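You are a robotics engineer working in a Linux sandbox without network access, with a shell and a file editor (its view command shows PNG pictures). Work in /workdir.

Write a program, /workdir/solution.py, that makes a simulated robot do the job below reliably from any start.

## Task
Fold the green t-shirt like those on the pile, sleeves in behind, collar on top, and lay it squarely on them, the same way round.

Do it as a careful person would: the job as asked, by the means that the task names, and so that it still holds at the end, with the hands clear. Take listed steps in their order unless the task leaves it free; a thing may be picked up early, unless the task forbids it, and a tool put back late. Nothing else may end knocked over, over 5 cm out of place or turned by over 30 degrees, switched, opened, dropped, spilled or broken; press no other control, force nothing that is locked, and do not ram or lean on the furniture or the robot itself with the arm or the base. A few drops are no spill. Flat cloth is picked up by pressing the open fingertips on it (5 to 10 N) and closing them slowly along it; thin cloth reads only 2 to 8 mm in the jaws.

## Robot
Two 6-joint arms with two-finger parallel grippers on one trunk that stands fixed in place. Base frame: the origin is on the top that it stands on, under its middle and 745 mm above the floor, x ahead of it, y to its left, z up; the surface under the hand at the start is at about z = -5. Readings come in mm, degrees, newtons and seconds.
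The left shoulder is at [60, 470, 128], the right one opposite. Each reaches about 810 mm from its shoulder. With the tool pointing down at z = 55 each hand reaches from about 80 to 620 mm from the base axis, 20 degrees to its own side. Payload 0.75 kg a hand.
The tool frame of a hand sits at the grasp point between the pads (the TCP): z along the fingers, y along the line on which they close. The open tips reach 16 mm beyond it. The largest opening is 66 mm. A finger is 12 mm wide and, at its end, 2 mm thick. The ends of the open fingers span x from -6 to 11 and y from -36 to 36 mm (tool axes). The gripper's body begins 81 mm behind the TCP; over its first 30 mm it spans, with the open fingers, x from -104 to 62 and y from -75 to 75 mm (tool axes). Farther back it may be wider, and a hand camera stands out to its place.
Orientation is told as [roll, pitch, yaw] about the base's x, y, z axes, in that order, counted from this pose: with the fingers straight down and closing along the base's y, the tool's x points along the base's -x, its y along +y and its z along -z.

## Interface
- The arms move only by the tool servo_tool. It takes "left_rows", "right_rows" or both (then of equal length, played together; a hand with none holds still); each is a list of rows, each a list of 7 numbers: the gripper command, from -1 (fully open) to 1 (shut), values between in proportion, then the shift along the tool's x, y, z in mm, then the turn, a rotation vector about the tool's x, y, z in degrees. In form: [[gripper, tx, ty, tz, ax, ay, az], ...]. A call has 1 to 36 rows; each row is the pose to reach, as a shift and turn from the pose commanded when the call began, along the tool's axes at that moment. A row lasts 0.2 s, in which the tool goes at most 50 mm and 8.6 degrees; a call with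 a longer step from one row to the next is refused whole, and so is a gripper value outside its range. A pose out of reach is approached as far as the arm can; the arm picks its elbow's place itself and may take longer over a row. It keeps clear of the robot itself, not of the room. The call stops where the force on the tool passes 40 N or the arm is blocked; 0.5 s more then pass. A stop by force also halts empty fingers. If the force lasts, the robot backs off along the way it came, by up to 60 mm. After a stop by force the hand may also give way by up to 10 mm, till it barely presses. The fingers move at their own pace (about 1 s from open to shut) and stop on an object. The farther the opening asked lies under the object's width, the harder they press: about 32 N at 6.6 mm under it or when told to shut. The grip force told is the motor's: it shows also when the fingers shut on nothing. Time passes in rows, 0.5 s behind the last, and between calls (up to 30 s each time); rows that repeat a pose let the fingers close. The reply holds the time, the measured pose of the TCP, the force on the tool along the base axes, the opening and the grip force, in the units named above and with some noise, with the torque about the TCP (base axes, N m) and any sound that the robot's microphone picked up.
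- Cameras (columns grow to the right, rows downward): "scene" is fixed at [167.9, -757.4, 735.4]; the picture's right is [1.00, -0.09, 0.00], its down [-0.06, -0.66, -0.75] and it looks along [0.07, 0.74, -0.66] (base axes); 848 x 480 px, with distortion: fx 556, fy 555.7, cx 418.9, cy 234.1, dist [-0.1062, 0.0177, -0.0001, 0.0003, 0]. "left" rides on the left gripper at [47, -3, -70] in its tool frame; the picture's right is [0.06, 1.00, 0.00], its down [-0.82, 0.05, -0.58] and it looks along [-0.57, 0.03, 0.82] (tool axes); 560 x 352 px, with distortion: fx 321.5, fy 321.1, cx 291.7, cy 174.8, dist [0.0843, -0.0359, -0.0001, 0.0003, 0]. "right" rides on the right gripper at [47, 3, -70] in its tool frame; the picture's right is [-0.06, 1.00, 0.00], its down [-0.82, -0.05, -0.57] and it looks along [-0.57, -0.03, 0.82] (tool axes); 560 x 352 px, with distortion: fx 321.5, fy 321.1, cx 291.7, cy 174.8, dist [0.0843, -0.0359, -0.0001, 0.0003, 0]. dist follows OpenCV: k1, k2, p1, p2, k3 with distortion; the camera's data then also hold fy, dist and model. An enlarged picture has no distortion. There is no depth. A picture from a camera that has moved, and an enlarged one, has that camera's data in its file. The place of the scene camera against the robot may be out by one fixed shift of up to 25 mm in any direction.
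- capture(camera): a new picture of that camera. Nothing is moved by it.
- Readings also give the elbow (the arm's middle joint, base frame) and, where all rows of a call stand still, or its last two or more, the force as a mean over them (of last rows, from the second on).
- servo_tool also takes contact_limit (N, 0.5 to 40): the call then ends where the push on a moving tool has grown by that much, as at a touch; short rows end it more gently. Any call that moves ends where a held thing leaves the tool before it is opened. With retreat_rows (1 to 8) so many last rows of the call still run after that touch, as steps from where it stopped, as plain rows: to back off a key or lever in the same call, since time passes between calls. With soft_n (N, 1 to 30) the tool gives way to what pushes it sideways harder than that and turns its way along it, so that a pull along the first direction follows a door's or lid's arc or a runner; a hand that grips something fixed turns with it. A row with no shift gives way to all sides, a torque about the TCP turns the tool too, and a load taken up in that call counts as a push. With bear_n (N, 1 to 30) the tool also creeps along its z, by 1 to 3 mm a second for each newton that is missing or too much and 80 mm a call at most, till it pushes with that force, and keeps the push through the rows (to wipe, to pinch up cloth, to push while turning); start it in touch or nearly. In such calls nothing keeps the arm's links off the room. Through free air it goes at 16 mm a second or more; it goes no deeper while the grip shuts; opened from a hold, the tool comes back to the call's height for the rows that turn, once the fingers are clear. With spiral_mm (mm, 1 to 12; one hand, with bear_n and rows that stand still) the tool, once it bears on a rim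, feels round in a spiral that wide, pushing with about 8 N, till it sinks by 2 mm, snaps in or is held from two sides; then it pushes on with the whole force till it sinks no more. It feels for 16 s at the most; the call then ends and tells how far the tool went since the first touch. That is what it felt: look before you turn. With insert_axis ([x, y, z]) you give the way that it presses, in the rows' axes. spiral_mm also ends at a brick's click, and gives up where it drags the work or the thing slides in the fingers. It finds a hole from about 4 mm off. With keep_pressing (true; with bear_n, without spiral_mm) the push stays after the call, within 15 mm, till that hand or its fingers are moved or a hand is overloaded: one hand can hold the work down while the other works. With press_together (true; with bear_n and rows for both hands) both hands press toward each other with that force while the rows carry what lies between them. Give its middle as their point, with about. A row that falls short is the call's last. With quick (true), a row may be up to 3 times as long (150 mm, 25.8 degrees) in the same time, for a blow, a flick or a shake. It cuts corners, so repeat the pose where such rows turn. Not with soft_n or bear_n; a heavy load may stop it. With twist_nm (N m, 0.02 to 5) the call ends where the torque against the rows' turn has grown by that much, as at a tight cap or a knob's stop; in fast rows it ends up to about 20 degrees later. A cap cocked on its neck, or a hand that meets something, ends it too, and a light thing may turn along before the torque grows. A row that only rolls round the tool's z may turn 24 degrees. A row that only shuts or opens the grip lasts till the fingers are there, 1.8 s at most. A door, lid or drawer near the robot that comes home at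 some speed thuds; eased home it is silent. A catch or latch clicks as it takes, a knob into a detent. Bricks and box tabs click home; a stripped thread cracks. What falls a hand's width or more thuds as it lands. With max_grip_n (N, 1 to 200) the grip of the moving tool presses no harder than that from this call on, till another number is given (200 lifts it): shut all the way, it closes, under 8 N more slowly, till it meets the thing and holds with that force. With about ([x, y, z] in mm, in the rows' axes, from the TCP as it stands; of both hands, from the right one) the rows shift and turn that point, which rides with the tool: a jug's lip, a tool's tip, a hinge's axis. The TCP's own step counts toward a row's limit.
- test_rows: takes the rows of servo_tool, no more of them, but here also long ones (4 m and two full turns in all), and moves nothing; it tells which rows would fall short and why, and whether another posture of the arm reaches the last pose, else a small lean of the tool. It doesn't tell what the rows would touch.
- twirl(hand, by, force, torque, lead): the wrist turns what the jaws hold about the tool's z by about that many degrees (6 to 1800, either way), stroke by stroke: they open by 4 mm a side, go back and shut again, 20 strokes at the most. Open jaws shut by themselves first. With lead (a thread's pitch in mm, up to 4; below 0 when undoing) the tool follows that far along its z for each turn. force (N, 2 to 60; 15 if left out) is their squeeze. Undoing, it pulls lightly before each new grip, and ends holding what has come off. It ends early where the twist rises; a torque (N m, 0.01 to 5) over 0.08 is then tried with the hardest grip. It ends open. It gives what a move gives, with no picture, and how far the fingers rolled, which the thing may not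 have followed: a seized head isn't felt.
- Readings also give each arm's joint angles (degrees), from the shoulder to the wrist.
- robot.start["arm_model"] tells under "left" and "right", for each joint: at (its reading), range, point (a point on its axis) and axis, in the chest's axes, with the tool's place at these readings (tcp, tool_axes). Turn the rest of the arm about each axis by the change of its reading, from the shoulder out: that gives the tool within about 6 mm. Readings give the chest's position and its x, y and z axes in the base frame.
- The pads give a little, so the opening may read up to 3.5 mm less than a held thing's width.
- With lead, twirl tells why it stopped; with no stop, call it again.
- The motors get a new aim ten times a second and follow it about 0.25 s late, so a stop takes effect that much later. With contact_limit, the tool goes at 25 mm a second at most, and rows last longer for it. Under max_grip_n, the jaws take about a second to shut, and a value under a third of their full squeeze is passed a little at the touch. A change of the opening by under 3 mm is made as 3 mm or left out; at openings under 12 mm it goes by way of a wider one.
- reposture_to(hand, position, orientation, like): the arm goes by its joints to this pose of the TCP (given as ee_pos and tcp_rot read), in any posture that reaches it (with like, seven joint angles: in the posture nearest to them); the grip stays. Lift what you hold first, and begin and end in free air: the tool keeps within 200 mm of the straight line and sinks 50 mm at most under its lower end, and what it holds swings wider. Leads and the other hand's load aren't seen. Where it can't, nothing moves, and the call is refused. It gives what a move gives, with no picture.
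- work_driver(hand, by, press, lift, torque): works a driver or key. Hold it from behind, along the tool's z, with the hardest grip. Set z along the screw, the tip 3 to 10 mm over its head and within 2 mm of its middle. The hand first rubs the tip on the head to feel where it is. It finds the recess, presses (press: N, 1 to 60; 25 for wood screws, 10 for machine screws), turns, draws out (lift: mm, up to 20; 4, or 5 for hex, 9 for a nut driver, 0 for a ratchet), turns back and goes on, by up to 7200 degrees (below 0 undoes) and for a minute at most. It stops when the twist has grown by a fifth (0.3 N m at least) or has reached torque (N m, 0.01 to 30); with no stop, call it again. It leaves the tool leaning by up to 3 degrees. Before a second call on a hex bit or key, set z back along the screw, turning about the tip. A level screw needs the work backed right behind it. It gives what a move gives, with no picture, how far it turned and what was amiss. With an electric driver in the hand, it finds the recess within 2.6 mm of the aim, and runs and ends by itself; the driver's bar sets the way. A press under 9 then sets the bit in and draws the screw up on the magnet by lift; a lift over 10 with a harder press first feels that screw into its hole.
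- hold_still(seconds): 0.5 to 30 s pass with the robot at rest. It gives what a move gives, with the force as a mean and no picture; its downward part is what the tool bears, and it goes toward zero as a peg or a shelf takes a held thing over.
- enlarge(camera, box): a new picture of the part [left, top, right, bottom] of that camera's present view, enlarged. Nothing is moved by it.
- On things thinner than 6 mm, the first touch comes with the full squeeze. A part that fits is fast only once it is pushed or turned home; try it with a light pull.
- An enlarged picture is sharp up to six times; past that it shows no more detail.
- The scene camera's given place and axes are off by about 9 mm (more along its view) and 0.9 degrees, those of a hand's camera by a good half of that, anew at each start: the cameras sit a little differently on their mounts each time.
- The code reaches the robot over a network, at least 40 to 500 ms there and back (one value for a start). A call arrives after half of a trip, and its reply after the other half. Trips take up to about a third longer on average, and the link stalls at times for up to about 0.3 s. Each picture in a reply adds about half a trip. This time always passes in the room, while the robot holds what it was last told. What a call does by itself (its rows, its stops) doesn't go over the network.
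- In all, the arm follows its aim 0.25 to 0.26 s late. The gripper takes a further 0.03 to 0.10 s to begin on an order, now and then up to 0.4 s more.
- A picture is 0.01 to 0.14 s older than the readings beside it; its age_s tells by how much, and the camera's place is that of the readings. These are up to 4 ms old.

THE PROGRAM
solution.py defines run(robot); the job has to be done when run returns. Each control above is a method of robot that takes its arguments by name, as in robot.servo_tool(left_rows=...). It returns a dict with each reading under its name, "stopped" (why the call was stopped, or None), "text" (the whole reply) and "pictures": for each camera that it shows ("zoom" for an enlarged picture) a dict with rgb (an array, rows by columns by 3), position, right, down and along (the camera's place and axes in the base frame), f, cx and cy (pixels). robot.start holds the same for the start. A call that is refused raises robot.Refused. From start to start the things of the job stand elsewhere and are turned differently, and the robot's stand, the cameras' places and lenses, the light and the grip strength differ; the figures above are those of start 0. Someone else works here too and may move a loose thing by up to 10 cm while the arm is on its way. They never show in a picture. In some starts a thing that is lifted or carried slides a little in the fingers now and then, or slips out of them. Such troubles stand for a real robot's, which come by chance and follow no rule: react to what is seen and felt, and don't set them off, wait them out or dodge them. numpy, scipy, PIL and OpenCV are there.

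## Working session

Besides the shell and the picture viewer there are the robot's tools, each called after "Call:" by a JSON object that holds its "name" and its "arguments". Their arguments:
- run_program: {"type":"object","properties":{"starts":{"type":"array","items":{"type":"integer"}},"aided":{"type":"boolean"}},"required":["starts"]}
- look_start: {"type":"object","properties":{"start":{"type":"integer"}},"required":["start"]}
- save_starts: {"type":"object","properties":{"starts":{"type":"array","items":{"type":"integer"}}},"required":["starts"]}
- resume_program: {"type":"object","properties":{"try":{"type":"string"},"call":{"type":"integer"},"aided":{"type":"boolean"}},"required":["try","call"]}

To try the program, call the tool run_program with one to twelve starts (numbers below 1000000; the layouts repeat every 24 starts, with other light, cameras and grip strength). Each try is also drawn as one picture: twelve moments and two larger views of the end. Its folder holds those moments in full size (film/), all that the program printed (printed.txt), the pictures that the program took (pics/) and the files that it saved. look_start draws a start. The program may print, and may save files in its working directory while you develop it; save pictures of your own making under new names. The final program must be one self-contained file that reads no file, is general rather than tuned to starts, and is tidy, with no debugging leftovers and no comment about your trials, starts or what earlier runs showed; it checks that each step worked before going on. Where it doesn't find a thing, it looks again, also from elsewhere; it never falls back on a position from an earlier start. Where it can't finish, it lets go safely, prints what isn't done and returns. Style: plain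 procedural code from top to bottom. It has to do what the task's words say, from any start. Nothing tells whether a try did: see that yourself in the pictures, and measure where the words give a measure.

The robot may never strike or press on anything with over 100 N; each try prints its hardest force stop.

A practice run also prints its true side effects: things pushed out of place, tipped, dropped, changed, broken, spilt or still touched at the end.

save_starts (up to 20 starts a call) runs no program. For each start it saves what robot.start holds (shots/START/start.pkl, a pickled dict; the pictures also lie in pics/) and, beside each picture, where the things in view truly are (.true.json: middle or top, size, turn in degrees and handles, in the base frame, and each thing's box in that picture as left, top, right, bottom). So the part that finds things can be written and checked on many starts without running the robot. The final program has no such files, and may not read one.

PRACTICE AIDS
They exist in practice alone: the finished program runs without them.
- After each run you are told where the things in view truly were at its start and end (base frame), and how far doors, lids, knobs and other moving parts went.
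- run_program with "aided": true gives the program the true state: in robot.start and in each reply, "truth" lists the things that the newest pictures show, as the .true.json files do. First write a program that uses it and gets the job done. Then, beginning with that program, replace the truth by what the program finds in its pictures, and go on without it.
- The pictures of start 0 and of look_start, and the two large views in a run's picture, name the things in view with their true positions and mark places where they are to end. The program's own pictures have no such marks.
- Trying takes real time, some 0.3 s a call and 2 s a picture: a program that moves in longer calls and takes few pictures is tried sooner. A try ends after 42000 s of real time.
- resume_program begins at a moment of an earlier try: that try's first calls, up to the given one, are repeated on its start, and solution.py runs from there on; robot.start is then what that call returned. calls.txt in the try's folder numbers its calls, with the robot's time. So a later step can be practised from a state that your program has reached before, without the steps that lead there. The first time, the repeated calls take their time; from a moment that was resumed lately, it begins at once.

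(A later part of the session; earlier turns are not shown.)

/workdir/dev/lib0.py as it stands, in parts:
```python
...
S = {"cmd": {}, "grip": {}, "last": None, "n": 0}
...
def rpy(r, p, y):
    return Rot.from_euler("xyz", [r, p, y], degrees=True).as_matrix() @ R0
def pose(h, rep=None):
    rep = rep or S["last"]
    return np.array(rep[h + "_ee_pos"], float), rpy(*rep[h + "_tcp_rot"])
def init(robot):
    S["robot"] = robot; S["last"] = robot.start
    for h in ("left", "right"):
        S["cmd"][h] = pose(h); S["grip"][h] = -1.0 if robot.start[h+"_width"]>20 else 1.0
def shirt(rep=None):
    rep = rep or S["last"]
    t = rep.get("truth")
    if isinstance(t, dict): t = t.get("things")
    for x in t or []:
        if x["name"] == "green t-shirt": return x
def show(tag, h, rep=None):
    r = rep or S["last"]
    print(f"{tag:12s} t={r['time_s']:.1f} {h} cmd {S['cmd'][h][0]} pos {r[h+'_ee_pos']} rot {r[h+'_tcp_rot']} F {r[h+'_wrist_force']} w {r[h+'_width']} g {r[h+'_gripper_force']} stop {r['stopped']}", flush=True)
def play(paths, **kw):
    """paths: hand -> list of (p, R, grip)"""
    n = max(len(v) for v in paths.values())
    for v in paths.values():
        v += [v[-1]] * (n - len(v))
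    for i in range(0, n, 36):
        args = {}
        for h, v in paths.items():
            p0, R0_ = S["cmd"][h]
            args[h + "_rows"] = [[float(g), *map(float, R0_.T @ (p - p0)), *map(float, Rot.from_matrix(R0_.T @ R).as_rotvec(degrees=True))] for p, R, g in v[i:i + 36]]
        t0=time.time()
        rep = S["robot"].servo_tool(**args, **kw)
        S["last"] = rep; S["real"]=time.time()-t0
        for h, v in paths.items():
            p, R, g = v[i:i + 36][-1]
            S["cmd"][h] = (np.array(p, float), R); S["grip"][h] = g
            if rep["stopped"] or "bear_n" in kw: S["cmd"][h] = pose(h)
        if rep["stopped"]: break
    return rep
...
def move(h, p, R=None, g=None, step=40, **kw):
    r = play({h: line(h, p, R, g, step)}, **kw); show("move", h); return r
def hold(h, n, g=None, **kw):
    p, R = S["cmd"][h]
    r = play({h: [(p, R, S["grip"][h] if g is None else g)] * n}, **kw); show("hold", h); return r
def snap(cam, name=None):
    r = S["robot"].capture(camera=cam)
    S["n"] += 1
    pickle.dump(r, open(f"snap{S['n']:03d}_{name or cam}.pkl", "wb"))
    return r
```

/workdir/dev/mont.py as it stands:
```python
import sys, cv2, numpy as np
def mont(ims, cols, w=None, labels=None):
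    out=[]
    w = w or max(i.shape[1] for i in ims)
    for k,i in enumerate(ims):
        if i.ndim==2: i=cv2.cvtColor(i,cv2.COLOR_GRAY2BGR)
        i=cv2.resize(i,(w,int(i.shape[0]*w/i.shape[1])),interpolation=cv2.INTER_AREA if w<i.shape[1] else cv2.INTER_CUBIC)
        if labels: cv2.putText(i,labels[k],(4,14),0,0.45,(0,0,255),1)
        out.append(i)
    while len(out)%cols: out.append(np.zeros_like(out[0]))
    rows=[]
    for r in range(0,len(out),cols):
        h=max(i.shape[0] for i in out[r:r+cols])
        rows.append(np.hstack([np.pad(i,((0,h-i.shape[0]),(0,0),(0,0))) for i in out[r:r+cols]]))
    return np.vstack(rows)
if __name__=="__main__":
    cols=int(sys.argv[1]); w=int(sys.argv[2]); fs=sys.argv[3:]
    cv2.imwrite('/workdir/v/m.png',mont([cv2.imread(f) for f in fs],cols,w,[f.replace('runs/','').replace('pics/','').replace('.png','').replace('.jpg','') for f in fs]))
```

View /workdir/v/m.png

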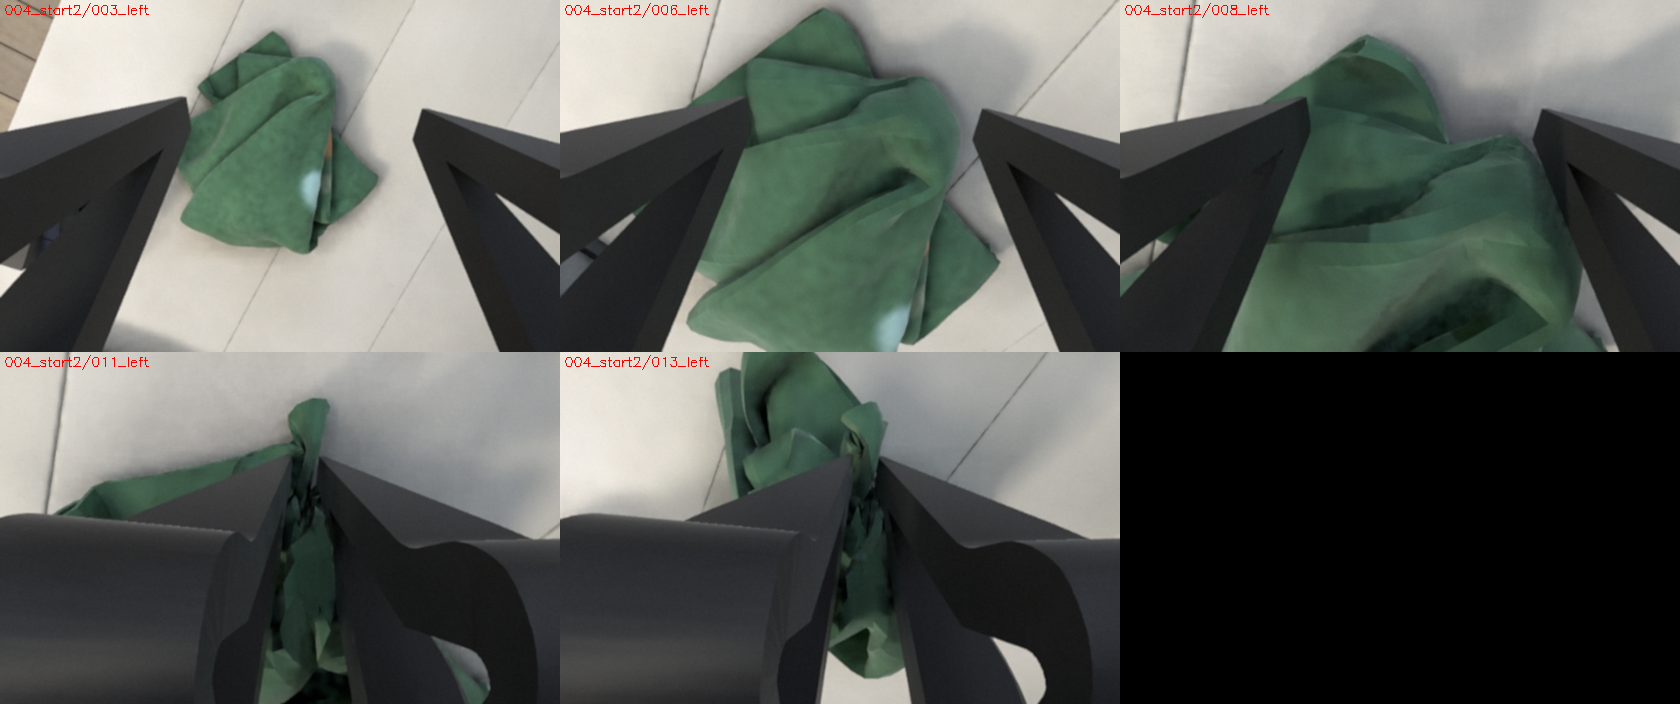

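```bash
cd /workdir; python3 - <<'EOF'
s=open('dev/lib0.py').read()
s=s.replace('''        S["last"] = rep; S["real"]=time.time()-t0
''','''        S["last"] = rep; S["real"]=time.time()-t0
        extra=[l for l in rep["text"].split("\\n") if not l.startswith(("time_s","left_","right_","chest","left joints","right joints"))]
        if extra: print("   >>", extra)
''').replace('''stop {r['stopped']}"''','''real {S.get('real',0):.0f} {time.strftime('%H:%M:%S')}"''')
s=s.replace('''if rep["stopped"] or "bear_n" in kw:''','''if rep["stopped"] or "bear_n" in kw or np.linalg.norm(pose(h)[0]-p)>30:''')
open('dev/lib0.py','w').write(s)
EOF
cat > dev/e1.py <<'EOF'
def run(robot):
    init(robot)
    sh = shirt()
    c = np.array(sh["centre"])
    mode={149:0,157:1,142:2,111:3}[int(c[0])]
    k = np.array(sh["own_corners"][3]); d = (c-k)[:2]; d/=np.linalg.norm(d)
    p = k[:2]+d*15
    yaw=np.degrees(np.arctan2(d[1],d[0]))
    g0=-1 if mode in (0,1) else -0.2
    move("left", [*p, 80], rpy(0,0,yaw), g=g0)
    print(robot.test_rows(left_rows=[[g0,-600,0,-100,0,0,0]]))
    move("left", [*p, 30])
    r = move("left", [*p, 0], step=10, contact_limit=6)
    snap("left")
    pp,R=S["cmd"]["left"]
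    if mode in (0,2):
        r = play({"left":[(pp,R,g) for g in [g0,1]]}, bear_n=7); show("pinch","left")
    else:
        r = play({"left":[(pp-[0,0,3],R,g) for g in list(np.linspace(g0,1,8))+[1,1]]}); show("pinch","left")
    hold("left",2,1)
    snap("left")
    r = move("left", [*p, 150], step=40)
    r = move("left", [330,200, 520], Rot.from_euler("z",-50,degrees=True).as_matrix()@rpy(0,-45,0), step=40)
    print(shirt(snap("scene")))
    snap("left")
EOF
cat dev/lib0.py dev/e1.py > solution.py
```

```text
(no output)
```

Call:
{"name": "run_program", "arguments": {"starts": [1,4,7,14], "aided": true}}

```text
start 1: the program ran to its end; ended at 14 s after 12 calls; force stops 0; side effects: farm tee is still touched; picture: runs/005_start1/film.png
truly, at the start (base frame, mm): green t-shirt middle [149.0, 182.0, 13.0], its own corners (two of the hem, then the upper outer ends) [[98.0, 162.0, -6.0], [154.0, 187.0, -7.0], [178.0, 118.0, -8.0], [112.0, 299.0, -8.0]], the middle of its top edge [197.0, 214.0, -7.0], 22% lying open; washing basket middle [450.0, -338.0, 56.0], turned -97.0 degrees; folded green t-shirt middle [143.0, -234.0, 22.0], turned -124.0 degrees; folded green t-shirt middle [137.0, -235.0, 1.0], turned -127.0 degrees
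truly, at the end (base frame, mm): green t-shirt middle [358.0, 167.0, 393.0], its own corners (two of the hem, then the upper outer ends) [[336.0, 137.0, 395.0], [334.0, 80.0, 313.0], [405.0, 195.0, 185.0], [330.0, 200.0, 502.0]], the middle of its top edge [318.0, 180.0, 299.0], 11% lying open; washing basket middle [450.0, -338.0, 56.0], turned -97.0 degrees; folded green t-shirt middle [143.0, -234.0, 22.0], turned -124.0 degrees; folded green t-shirt middle [137.0, -235.0, 1.0], turned -127.0 degrees
d': None, 'text': 'left hand would fall short: row 1 (row 1: the arm is stretched; short by 233.0 mm and 0.0 degrees; no clear posture reaches the last pose from here)', 'left hand would fall short': 'row 1 (row 1: the arm is stretched; short by 233.0 mm and 0.0 degrees; no clear posture reaches the last pose from here)', 'truth': [{'name': 'green t-shirt', 'centre': [149.0, 182.0, 13.0], 'corners': [[257.0, 207.0, 1.0], [101.0, 301.0, -4.0], [38.0, 171.0, 6.0], [147.0, 87.0, 7.0]], 'top_z': 56.0, 'own_corners': [[98.0, 162.0, -6.0], [154.0, 187.0, -7.0], [178.0, 118.0, -8.0], [112.0, 299.0, -8.0]], 'lies_open': 0.22, 'neck': [197.0, 214.0, -7.0]}, {'name': 'washing basket', 'centre': [450.0, -338.0, 56.0], 'size': [360.0, 250.0, 130.0], 'yaw': -97.0, 'tilt': 0, 'foot_top_z': [-9.0, 121.0]}, {'name': 'folded green t-shirt', 'centre': [143.0, -234.0, 22.0], 'size': [189.0, 229.0, 21.0], 'yaw': -124.0, 'tilt': 0, 'foot_top_z': [12.0, 32.0]}, {'name': 'folded green t-shirt', 'centre': [137.0, -235.0, 1.0], 'size': [189.0, 229.0, 21.0], 'yaw': -127.0, 'tilt': 0, 'foot_top_z': [-11.0, 13.0]}], 'pictures': {}}
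move         t=3.8 left cmd [116.5 284.7  30. ] pos [121.2, 283.1, 32.4] rot [0.6, -0.5, -72.1] F [0.7, -0.6, 2.4] w 66.0 g 0.0 real 5 22:48:40
   >> ["stopped in row 3 (left hand): the force on the tool changed by as much as was asked; the commanded pose now lies on the row's line, as far along as the tool got"]
move         t=5.8 left cmd [122.1 280.5  11.3] pos [122.1, 280.5, 11.3] rot [0.6, -1.0, -72.3] F [0.9, 0.8, 3.3] w 66.0 g 0.1 real 44 22:49:24
pinch        t=8.5 left cmd [122.  278.5  10.8] pos [122.0, 278.5, 10.8] rot [0.5, -1.6, -72.0] F [0.0, 0.3, 7.4] w 7.6 g 18.4 real 74 22:50:45
hold         t=9.5 left cmd [122.  278.5  10.8] pos [122.0, 278.5, 10.8] rot [0.5, -1.6, -72.0] F [0.1, -0.3, 7.3] w 7.6 g 18.4 real 26 22:51:11
move         t=11.1 left cmd [116.5 284.7 150. ] pos [118.0, 290.4, 142.3] rot [0.6, -0.1, -71.8] F [0.6, 1.7, -3.1] w 7.6 g 17.8 real 41 22:51:59
move         t=14.0 left cmd [330. 200. 520.] pos [333.8, 194.4, 508.4] rot [-0.1, -43.3, -50.5] F [-5.3, 2.7, -9.8] w 6.8 g 16.0 real 77 22:53:16
{'name': 'green t-shirt', 'centre': [371.0, 151.0, 411.0], 'corners': [[447.0, 96.0, 358.0], [411.0, 210.0, 285.0], [283.0, 167.0, 443.0], [334.0, 48.0, 399.0]], 'top_z': 543.0, 'own_corners': [[339.0, 119.0, 416.0], [328.0, 64.0, 344.0], [446.0, 133.0, 208.0], [332.0, 200.0, 495.0]], 'lies_open': 0.12, 'neck': [338.0, 157.0, 313.0]}

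start 4: the program ran to its end; ended at 16 s after 12 calls; force stops 0; side effects: farm tee is still touched; picture: runs/005_start4/film.png
truly, at the start (base frame, mm): green t-shirt middle [157.0, 136.0, 13.0], its own corners (two of the hem, then the upper outer ends) [[108.0, 111.0, -6.0], [161.0, 142.0, -7.0], [192.0, 75.0, -8.0], [109.0, 249.0, -8.0]], the middle of its top edge [202.0, 173.0, -7.0], 22% lying open; washing basket middle [474.0, -320.0, 56.0], turned -93.0 degrees; folded green t-shirt middle [198.0, -208.0, 22.0], turned -90.0 degrees; folded green t-shirt middle [200.0, -212.0, 1.0], turned -93.0 degrees
truly, at the end (base frame, mm): green t-shirt middle [359.0, 173.0, 397.0], its own corners (two of the hem, then the upper outer ends) [[340.0, 131.0, 381.0], [355.0, 96.0, 302.0], [403.0, 198.0, 199.0], [336.0, 207.0, 496.0]], the middle of its top edge [311.0, 167.0, 296.0], 11% lying open; washing basket middle [474.0, -320.0, 56.0], turned -93.0 degrees; folded green t-shirt middle [198.0, -208.0, 22.0], turned -90.0 degrees; folded green t-shirt middle [200.0, -212.0, 1.0], turned -93.0 degrees
ed': None, 'text': 'left hand would fall short: row 1 (row 1: the arm is stretched; short by 274.0 mm and 0.0 degrees; no clear posture reaches the last pose from here)', 'left hand would fall short': 'row 1 (row 1: the arm is stretched; short by 274.0 mm and 0.0 degrees; no clear posture reaches the last pose from here)', 'truth': [{'name': 'green t-shirt', 'centre': [157.0, 136.0, 13.0], 'corners': [[263.0, 171.0, 1.0], [98.0, 250.0, -4.0], [47.0, 115.0, 6.0], [164.0, 41.0, 7.0]], 'top_z': 56.0, 'own_corners': [[108.0, 111.0, -6.0], [161.0, 142.0, -7.0], [192.0, 75.0, -8.0], [109.0, 249.0, -8.0]], 'lies_open': 0.22, 'neck':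 [202.0, 173.0, -7.0]}, {'name': 'washing basket', 'centre': [474.0, -320.0, 56.0], 'size': [360.0, 250.0, 130.0], 'yaw': -93.0, 'tilt': 0, 'foot_top_z': [-9.0, 121.0]}, {'name': 'folded green t-shirt', 'centre': [198.0, -208.0, 22.0], 'size': [189.0, 229.0, 21.0], 'yaw': -90.0, 'tilt': 0, 'foot_top_z': [12.0, 32.0]}, {'name': 'folded green t-shirt', 'centre': [200.0, -212.0, 1.0], 'size': [189.0, 229.0, 21.0], 'yaw': -93.0, 'tilt': 0, 'foot_top_z': [-11.0, 13.0]}], 'pictures': {}}
move         t=3.7 left cmd [114.9 235.2  30. ] pos [117.7, 233.1, 31.7] rot [0.6, -0.4, -66.8] F [-0.5, -1.3, 2.1] w 66.0 g 0.0 real 4 22:48:36
   >> ["stopped in row 3 (left hand): the force on the tool changed by as much as was asked; the commanded pose now lies on the row's line, as far along as the tool got"]
move         t=5.7 left cmd [117.9 232.3   9.4] pos [117.9, 232.3, 9.4] rot [0.5, -0.6, -67.0] F [1.0, -3.0, 0.3] w 66.0 g 0.0 real 33 22:49:09
pinch        t=9.8 left cmd [117.9 232.3   6.4] pos [117.6, 233.7, 8.2] rot [0.6, -0.4, -67.4] F [-1.7, 0.4, 4.5] w 3.1 g 25.1 real 81 22:50:33
hold         t=10.8 left cmd [117.9 232.3   6.4] pos [117.6, 233.7, 8.2] rot [0.6, -0.4, -67.4] F [0.1, 0.2, 4.4] w 3.1 g 24.6 real 26 22:50:59
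move         t=12.7 left cmd [114.9 235.2 150. ] pos [114.9, 240.9, 146.2] rot [0.7, 1.0, -67.4] F [-0.6, -0.4, -3.4] w 2.8 g 24.4 real 40 22:51:44
move         t=15.7 left cmd [330. 200. 520.] pos [329.4, 199.3, 515.3] rot [0.0, -43.8, -50.5] F [-4.4, 2.0, -10.0] w 2.8 g 23.8 real 69 22:52:53
{'name': 'green t-shirt', 'centre': [364.0, 171.0, 398.0], 'corners': [[450.0, 131.0, 343.0], [376.0, 248.0, 237.0], [283.0, 167.0, 409.0], [350.0, 72.0, 363.0]], 'top_z': 536.0, 'own_corners': [[339.0, 130.0, 381.0], [350.0, 97.0, 302.0], [421.0, 191.0, 202.0], [336.0, 207.0, 496.0]], 'lies_open': 0.11, 'neck': [321.0, 176.0, 294.0]}

start 7: the program ran to its end; ended at 21 s after 12 calls; force stops 0; side effects: farm tee is still touched; picture: runs/005_start7/film.png
truly, at the start (base frame, mm): green t-shirt middle [142.0, 130.0, 12.0], its own corners (two of the hem, then the upper outer ends) [[93.0, 104.0, -6.0], [146.0, 136.0, -8.0], [179.0, 71.0, -8.0], [90.0, 242.0, -8.0]], the middle of its top edge [185.0, 169.0, -8.0], 22% lying open; washing basket middle [540.0, -311.0, 56.0], turned -85.0 degrees; folded green t-shirt middle [166.0, -179.0, 22.0], turned -85.0 degrees; folded green t-shirt middle [168.0, -185.0, 1.0], turned -87.0 degrees
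truly, at the end (base frame, mm): green t-shirt middle [352.0, 188.0, 234.0], its own corners (two of the hem, then the upper outer ends) [[385.0, 174.0, 156.0], [297.0, 203.0, 6.0], [396.0, 206.0, 49.0], [331.0, 200.0, 491.0]], the middle of its top edge [332.0, 264.0, 282.0], 14% lying open; washing basket middle [540.0, -311.0, 56.0], turned -85.0 degrees; folded green t-shirt middle [166.0, -179.0, 22.0], turned -85.0 degrees; folded green t-shirt middle [168.0, -185.0, 1.0], turned -87.0 degrees
48:35
{'stopped': None, 'text': 'left hand would fall short: row 1 (row 1: the arm is stretched; short by 274.0 mm and 0.0 degrees; no clear posture reaches the last pose from here)', 'left hand would fall short': 'row 1 (row 1: the arm is stretched; short by 274.0 mm and 0.0 degrees; no clear posture reaches the last pose from here)', 'truth': [{'name': 'green t-shirt', 'centre': [142.0, 130.0, 12.0], 'corners': [[246.0, 169.0, 1.0], [79.0, 243.0, -4.0], [33.0, 106.0, 6.0], [152.0, 36.0, 7.0]], 'top_z': 55.0, 'own_corners': [[93.0, 104.0, -6.0], [146.0, 136.0, -8.0], [179.0, 71.0, -8.0], [90.0, 242.0, -8.0]], 'lies_open': 0.22, 'neck': [185.0, 169.0, -8.0]}, {'name': 'washing basket', 'centre': [540.0, -311.0, 56.0], 'size': [360.0, 250.0, 130.0], 'yaw': -85.0, 'tilt': 0, 'foot_top_z': [-9.0, 121.0]}, {'name': 'folded green t-shirt', 'centre': [166.0, -179.0, 22.0], 'size': [189.0, 229.0, 21.0], 'yaw': -85.0, 'tilt': 0, 'foot_top_z': [11.0, 32.0]}, {'name': 'folded green t-shirt', 'centre': [168.0, -185.0, 1.0], 'size': [189.0, 229.0, 21.0], 'yaw': -87.0, 'tilt': 0, 'foot_top_z': [-12.0, 13.0]}], 'pictures': {}}
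move         t=4.3 left cmd [ 96.3 228.4  30. ] pos [99.9, 228.2, 33.2] rot [0.9, -0.3, -64.9] F [1.1, -0.7, 1.4] w 40.0 g 0.0 real 1 22:48:36
   >> ["stopped in row 3 (left hand): the force on the tool changed by as much as was asked; the commanded pose now lies on the row's line, as far along as the tool got"]
move         t=6.6 left cmd [100.2 228.1   7. ] pos [100.2, 228.1, 7.0] rot [0.9, -0.3, -65.0] F [-1.1, 0.3, 2.7] w 40.1 g 0.3 real 27 22:49:03
pinch        t=13.2 left cmd [ 98.8 225.3   7.3] pos [98.8, 225.3, 7.3] rot [0.7, -0.9, -65.5] F [-0.7, -2.6, 8.7] w 3.1 g 5.2 real 140 22:51:31
hold         t=14.4 left cmd [ 98.8 225.3   7.3] pos [98.8, 225.3, 7.3] rot [0.7, -0.9, -65.5] F [-1.1, -1.8, 9.3] w 3.1 g 5.2 real 30 22:52:01
move         t=16.6 left cmd [ 96.3 228.4 150. ] pos [98.9, 234.0, 142.2] rot [1.6, 0.9, -65.2] F [-0.9, -0.6, -3.0] w 2.7 g 4.4 real 38 22:52:47
move         t=19.6 left cmd [330. 200. 520.] pos [330.9, 198.5, 508.2] rot [0.4, -43.3, -50.0] F [-4.1, 3.1, -7.3] w 2.7 g 5.0 real 46 22:53:33
{'name': 'green t-shirt', 'centre': [349.0, 166.0, 235.0], 'corners': [[426.0, 79.0, 86.0], [368.0, 256.0, 328.0], [277.0, 239.0, 80.0], [343.0, 55.0, 99.0]], 'top_z': 510.0, 'own_corners': [[364.0, 159.0, 155.0], [311.0, 182.0, 5.0], [391.0, 150.0, 49.0], [331.0, 199.0, 491.0]], 'lies_open': 0.14, 'neck': [348.0, 248.0, 277.0]}

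start 14: the program ran to its end; ended at 21 s after 12 calls; force stops 0; side effects: farm tee is still touched; picture: runs/005_start14/film.png
truly, at the start (base frame, mm): green t-shirt middle [111.0, 173.0, 16.0], its own corners (two of the hem, then the upper outer ends) [[57.0, 162.0, -3.0], [116.0, 178.0, -4.0], [129.0, 106.0, -5.0], [95.0, 295.0, -4.0]], the middle of its top edge [164.0, 197.0, -4.0], 22% lying open; washing basket middle [541.0, -214.0, 59.0], turned -75.0 degrees; folded green t-shirt middle [215.0, -211.0, 25.0], turned -98.0 degrees; folded green t-shirt middle [211.0, -217.0, 4.0], turned -101.0 degrees
truly, at the end (base frame, mm): green t-shirt middle [342.0, 176.0, 364.0], its own corners (two of the hem, then the upper outer ends) [[325.0, 136.0, 346.0], [347.0, 124.0, 253.0], [396.0, 192.0, 167.0], [325.0, 197.0, 501.0]], the middle of its top edge [297.0, 217.0, 262.0], 12% lying open; washing basket middle [541.0, -214.0, 59.0], turned -75.0 degrees; folded green t-shirt middle [215.0, -211.0, 25.0], turned -98.0 degrees; folded green t-shirt middle [211.0, -217.0, 4.0], turned -101.0 degrees
pped': None, 'text': 'left hand would fall short: row 1 (row 1: the arm is stretched; short by 232.0 mm and 0.0 degrees; no clear posture reaches the last pose from here)', 'left hand would fall short': 'row 1 (row 1: the arm is stretched; short by 232.0 mm and 0.0 degrees; no clear posture reaches the last pose from here)', 'truth': [{'name': 'green t-shirt', 'centre': [111.0, 173.0, 16.0], 'corners': [[222.0, 179.0, 4.0], [84.0, 299.0, -1.0], [-1.0, 182.0, 9.0], [92.0, 80.0, 10.0]], 'top_z': 59.0, 'own_corners': [[57.0, 162.0, -3.0], [116.0, 178.0, -4.0], [129.0, 106.0, -5.0], [95.0, 295.0, -4.0]], 'lies_open': 0.22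, 'neck': [164.0, 197.0, -4.0]}, {'name': 'washing basket', 'centre': [541.0, -214.0, 59.0], 'size': [360.0, 250.0, 130.0], 'yaw': -75.0, 'tilt': 0, 'foot_top_z': [-6.0, 124.0]}, {'name': 'folded green t-shirt', 'centre': [215.0, -211.0, 25.0], 'size': [189.0, 229.0, 21.0], 'yaw': -98.0, 'tilt': 0, 'foot_top_z': [15.0, 35.0]}, {'name': 'folded green t-shirt', 'centre': [211.0, -217.0, 4.0], 'size': [189.0, 229.0, 21.0], 'yaw': -101.0, 'tilt': 0, 'foot_top_z': [-8.0, 16.0]}], 'pictures': {}}
move         t=4.3 left cmd [ 97.  280.1  30. ] pos [100.8, 279.1, 33.2] rot [0.6, -0.1, -82.4] F [0.2, -1.5, 1.8] w 40.0 g 0.1 real 7 22:48:43
   >> ["stopped in row 3 (left hand): the force on the tool changed by as much as was asked; the commanded pose now lies on the row's line, as far along as the tool got"]
move         t=6.0 left cmd [100.7 277.2  16.4] pos [100.7, 277.2, 16.4] rot [0.6, -0.6, -82.5] F [-0.3, -0.3, 2.3] w 40.0 g 0.1 real 37 22:49:20
pinch        t=14.3 left cmd [100.7 277.2  13.4] pos [101.2, 276.4, 15.0] rot [0.8, -0.7, -82.6] F [-0.2, 2.4, 6.8] w 4.6 g 7.8 real 186 22:52:30
hold         t=15.4 left cmd [100.7 277.2  13.4] pos [101.2, 276.4, 15.0] rot [0.8, -0.7, -82.6] F [1.3, 2.2, 7.1] w 4.6 g 8.2 real 27 22:52:56
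move         t=17.1 left cmd [ 97.  280.1 150. ] pos [97.7, 282.7, 143.9] rot [0.7, 0.5, -82.6] F [0.6, -0.2, -3.2] w 3.5 g 4.9 real 25 22:53:26
move         t=20.2 left cmd [330. 200. 520.] pos [329.0, 198.1, 513.6] rot [0.1, -43.8, -50.7] F [-3.4, 2.5, -8.7] w 3.2 g 3.9 real 50 22:54:16
{'name': 'green t-shirt', 'centre': [350.0, 175.0, 365.0], 'corners': [[450.0, 163.0, 250.0], [351.0, 245.0, 210.0], [267.0, 201.0, 465.0], [350.0, 92.0, 326.0]], 'top_z': 509.0, 'own_corners': [[328.0, 135.0, 346.0], [363.0, 117.0, 254.0], [424.0, 201.0, 172.0], [325.0, 197.0, 501.0]], 'lies_open': 0.13, 'neck': [310.0, 209.0, 259.0]}
```

```bash
cd /workdir; python3 dev/mont.py 2 800 $(for s in 1 4 7 14; do ls runs/005_start$s/pics/*scene.png | tail -1; done)
```

```text
(no output)
```

View /workdir/v/m.png

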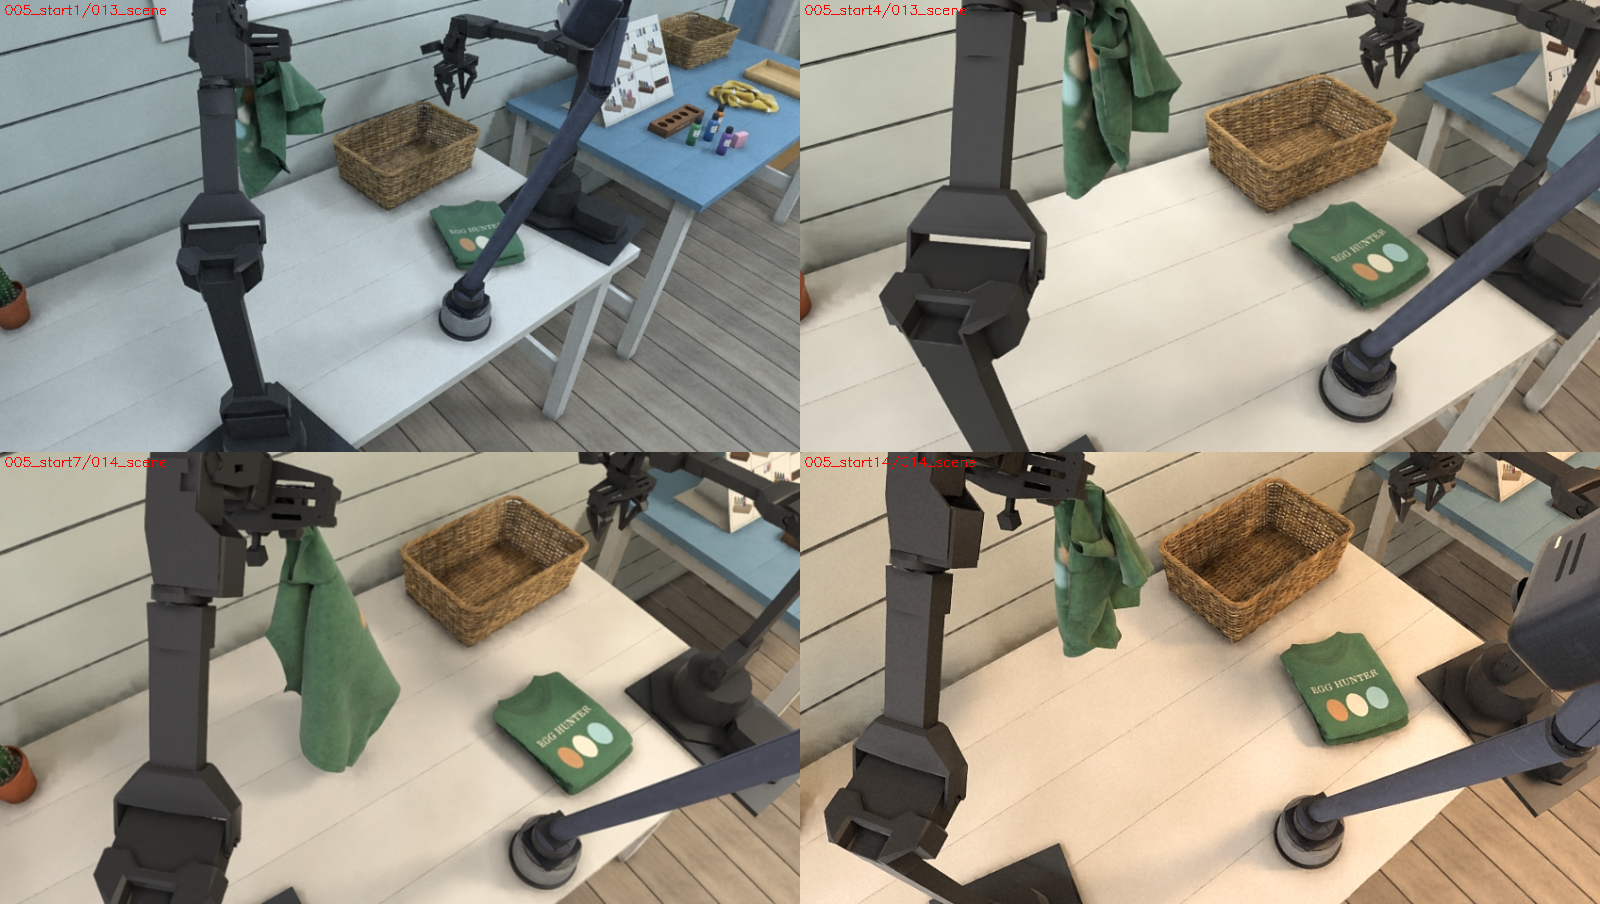

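```bash
cd /workdir; which gcc cc g++ clang tcc; python3 -c "import numba" ; python3 -c "import matplotlib"; free -g; df -h /workdir | tail -1
cat > dev/top.py <<'EOF'
import pickle, json, numpy as np, cv2, sys
sys.path.insert(0,'/workdir/dev')
from mont import mont
def project(p, X):
    d=X-p['position']; z=d@p['along']; x=d@p['right']/z; y=d@p['down']/z
    r2=x*x+y*y; k=p.get('dist',np.zeros(5)); s=1+k[0]*r2+k[1]*r2*r2
    u=p['f']*x*s+p['cx']; v=p.get('fy',p['f'])*y*s+p['cy']
    bad=(z<=0)|(r2>1.5)
    return np.where(bad,-1,u),np.where(bad,-1,v)
if __name__=="__main__":
  ims=[]
  for s in range(24):
    d=pickle.load(open(f'shots/{s}/start.pkl','rb')); p=d['pictures']['scene']
    xs=np.arange(800,-500,-4.); ys=np.arange(800,-800,-4.)
    X,Y=np.meshgrid(xs,ys,indexing='ij'); P=np.stack([X,Y,X*0-5],-1)
    u,v=project(p,P)
    im=cv2.remap(p['rgb'][:,:,::-1],u.astype('f'),v.astype('f'),cv2.INTER_LINEAR)
    px=lambda x,y:(int((800-y)/4),int((800-x)/4))
    for sy in (470,-470):
        for r in (600,720): cv2.circle(im,px(60,sy),r//4,(255,0,0) if r==600 else (255,200,0),1)
    ims.append(im)
  cv2.imwrite('v/m.png',mont(ims,5,400,[str(i) for i in range(24)]))
EOF
python3 dev/top.py
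```

```text
               total        used        free      shared  buff/cache   available
Mem:               3           0           3           0           0           3
Swap:              0           0           0
/dev/vda        252G  1.5G   80G   2% /which: no gcc in (/usr/local/sbin:/usr/local/bin:/usr/sbin:/usr/bin:/sbin:/bin)
which: no cc in (/usr/local/sbin:/usr/local/bin:/usr/sbin:/usr/bin:/sbin:/bin)
which: no g++ in (/usr/local/sbin:/usr/local/bin:/usr/sbin:/usr/bin:/sbin:/bin)
which: no clang in (/usr/local/sbin:/usr/local/bin:/usr/sbin:/usr/bin:/sbin:/bin)
which: no tcc in (/usr/local/sbin:/usr/local/bin:/usr/sbin:/usr/bin:/sbin:/bin)
Traceback (most recent call last):
  File "<string>", line 1, in <module>
    import numba
ModuleNotFoundError: No module named 'numba'
Traceback (most recent call last):
  File "<string>", line 1, in <module>
    import matplotlib
ModuleNotFoundError: No module named 'matplotlib'
```

View /workdir/v/m.png

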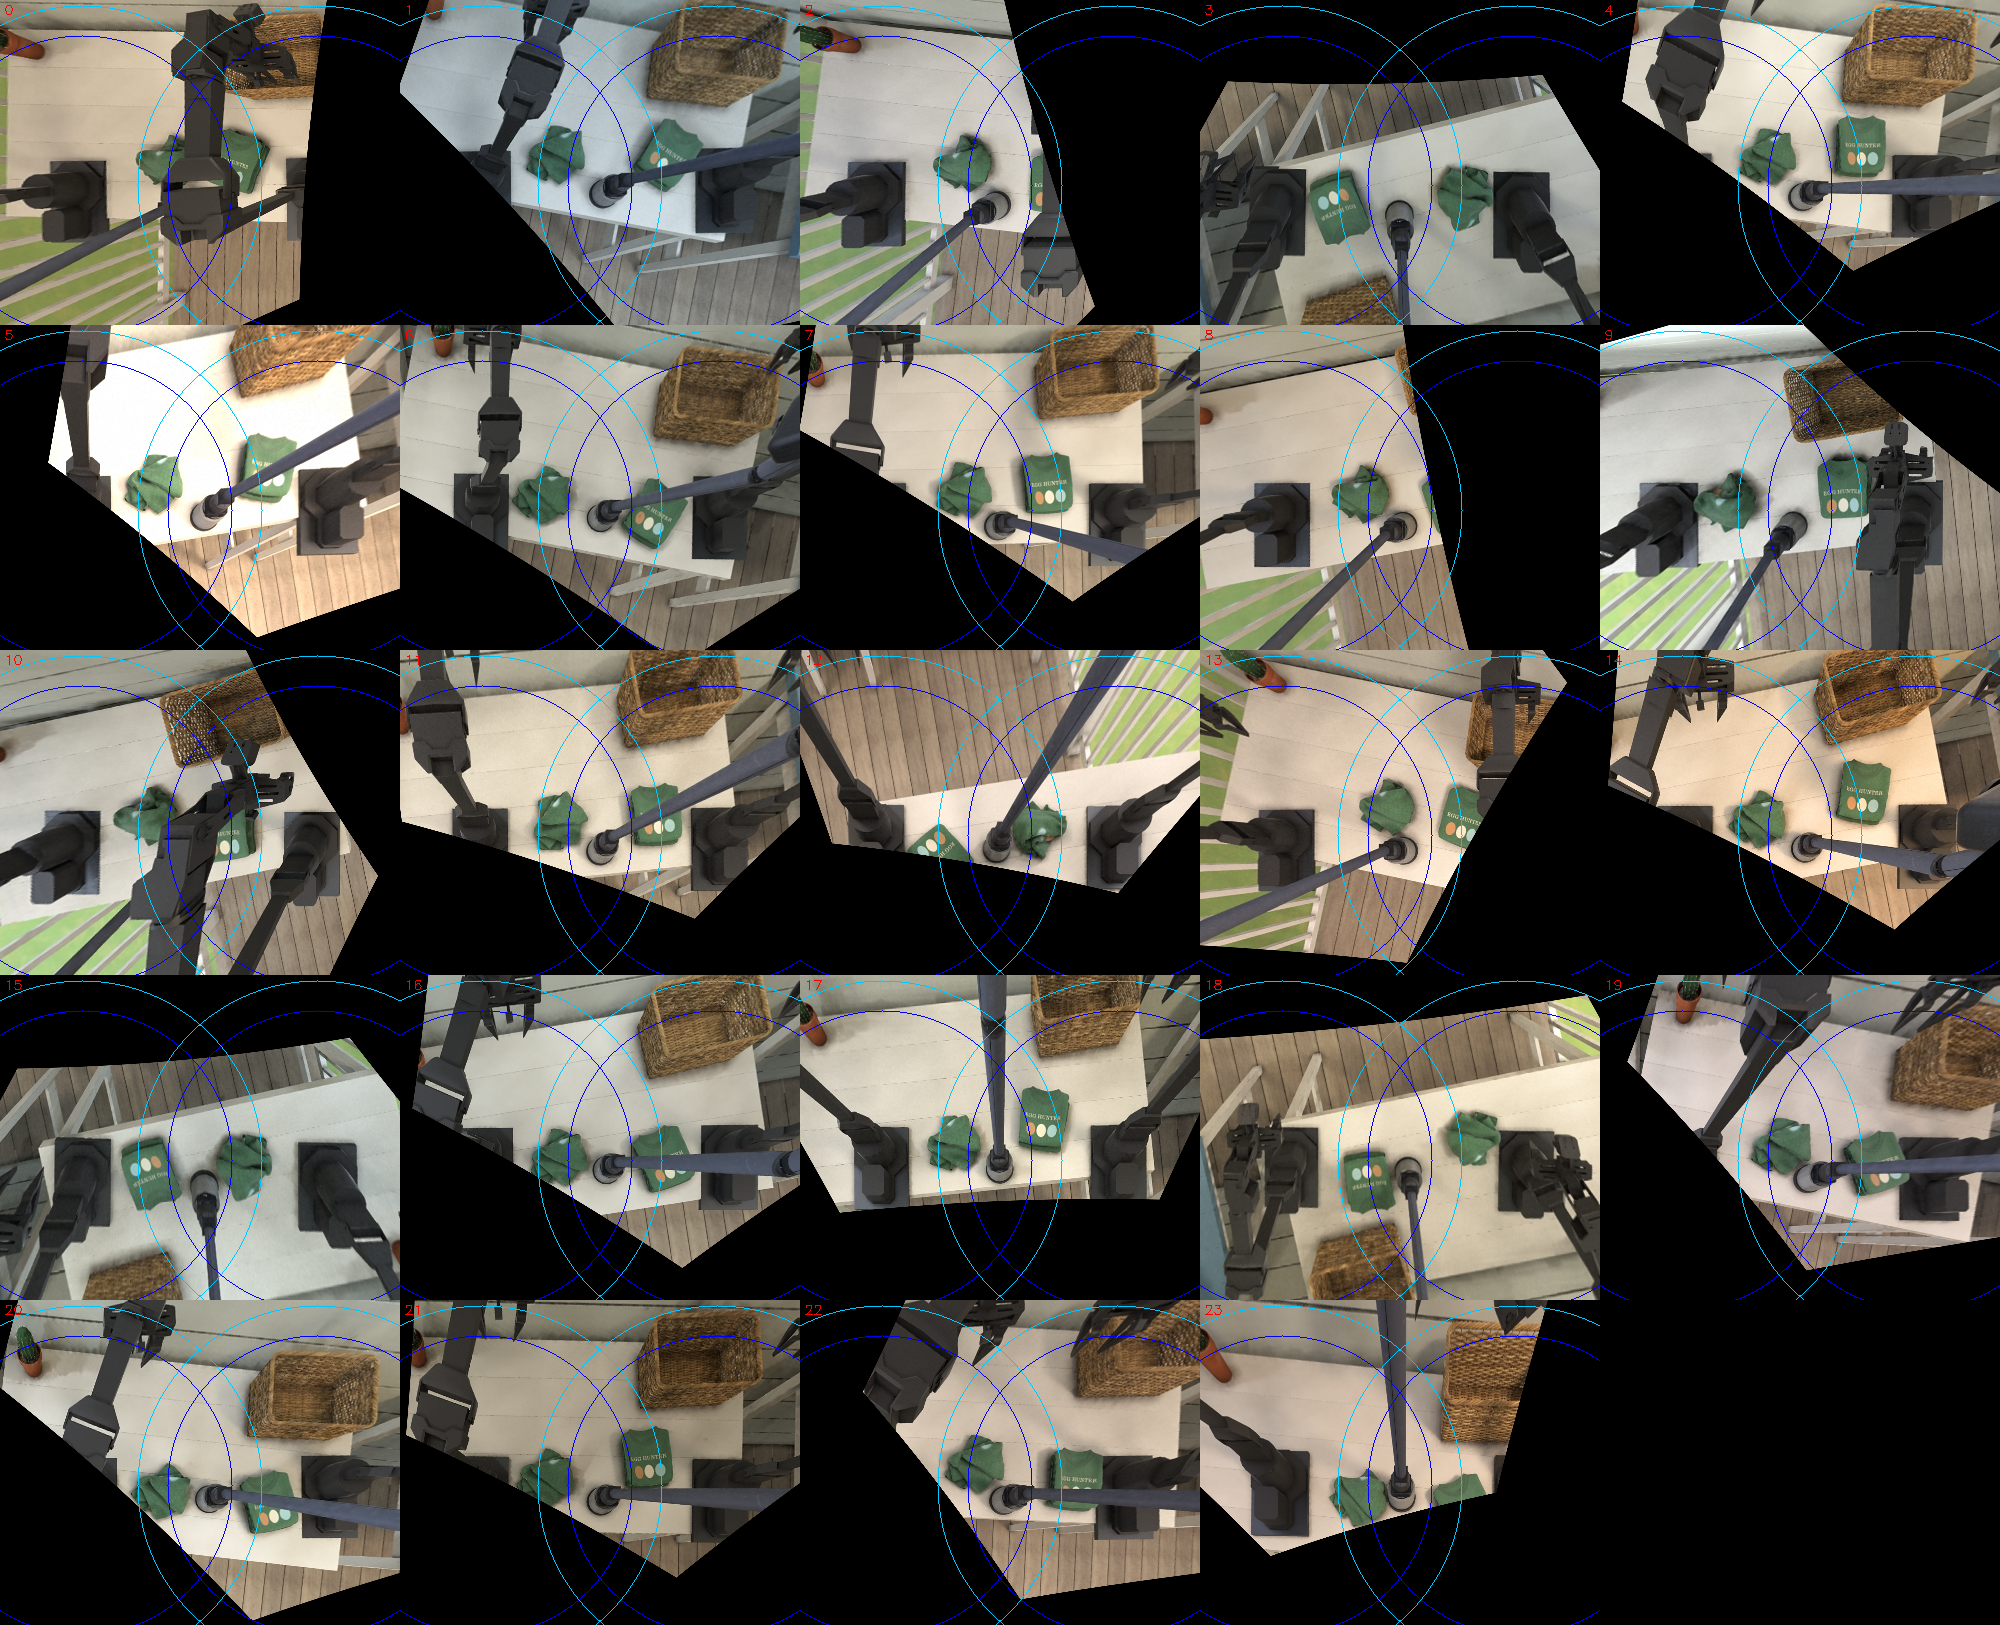

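```bash
cd /workdir; python3 - <<'EOF'
import pickle, numpy as np, cv2
np.set_printoptions(precision=0,suppress=True)
def ray(s,u,v):
    p=pickle.load(open(f'shots/{s}/start.pkl','rb'))['pictures']['scene']
    K=np.array([[p['f'],0,p['cx']],[0,p['fy'],p['cy']],[0,0,1]])
    x,y=cv2.undistortPoints(np.array([[[u,v]]],float),K,p['dist'])[0,0]
    return p['position'],p['along']+x*p['right']+y*p['down']
def hit(s,u,v,ax,val):
    o,d=ray(s,u,v); return o+d*(val-o[ax])/d[ax]
print('pole8',[hit(8,u,v,1,0) for u,v in [(333,378),(250,250),(167,120),(142,45),(215,45),(200,65),(125,10)]])
print('pole6',[hit(6,u,v,1,0) for u,v in [(538,315),(668,197),(628,125),(660,168),(660,78),(718,95)]])
print('pole2',[hit(2,u,v,1,0) for u,v in [(328,315),(197,28)]])
print('plate8',[hit(8,u,v,2,0) for u,v in [(320,263),(462,276),(471,215),(338,205)]])
print('plate2',[hit(2,u,v,2,0) for u,v in [(335,229),(473,257),(491,203)]])
print('table18',[hit(18,u,v,2,-6) for u,v in [(14,366),(100,140),(541,119),(600,315)]])
print('table6',[hit(6,u,v,2,0) for u,v in [(108,245),(767,311),(420,445),(120,470)]])
print('table3',[hit(3,u,v,2,-2) for u,v in [(20,175),(400,135),(690,300),(0,420)]])
print('table15',[hit(15,u,v,2,-8) for u,v in [(110,200),(600,180),(724,338),(0,405)]])
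EOF
```

```text
pole8 [array([-6.,  0., 73.]), array([-102.,    0.,  369.]), array([-173.,    0.,  581.]), array([-176.,    0.,  681.]), array([-81.,   0., 687.]), array([-106.,    0.,  661.]), array([-185.,    0.,  723.])]
pole6 [array([22.,  0., 95.]), array([-144.,    0.,  564.]), array([-50.,   0., 621.]), array([-118.,    0.,  595.]), array([-75.,   0., 708.]), array([-155.,    0.,  731.])]
pole2 [array([-14.,   0., 122.]), array([-157.,    0.,  586.])]
plate8 [array([-148.,  337.,    0.]), array([174., 361.,  -0.]), array([165., 571.,   0.]), array([-169.,  543.,    0.])]
plate2 [array([-178.,  393.,    0.]), array([155., 380.,   0.]), array([151., 609.,   0.])]
table18 [array([ 475., -848.,   -6.]), array([-283., -989.,   -6.]), array([-517.,  350.,   -6.]), array([184., 473.,  -6.])]
table6 [array([793., 732.,   0.]), array([-210., -514.,    0.]), array([-52., 328.,   0.]), array([193., 844.,   0.])]
table3 [array([ -348., -1030.,    -2.]), array([-570.,  -21.,   -2.]), array([ 91., 572.,  -2.]), array([ 402., -625.,   -2.])]
table15 [array([-369., -952.,   -8.]), array([-638.,  525.,   -8.]), array([ 92., 649.,  -8.]), array([ 408., -710.,   -8.])]
```

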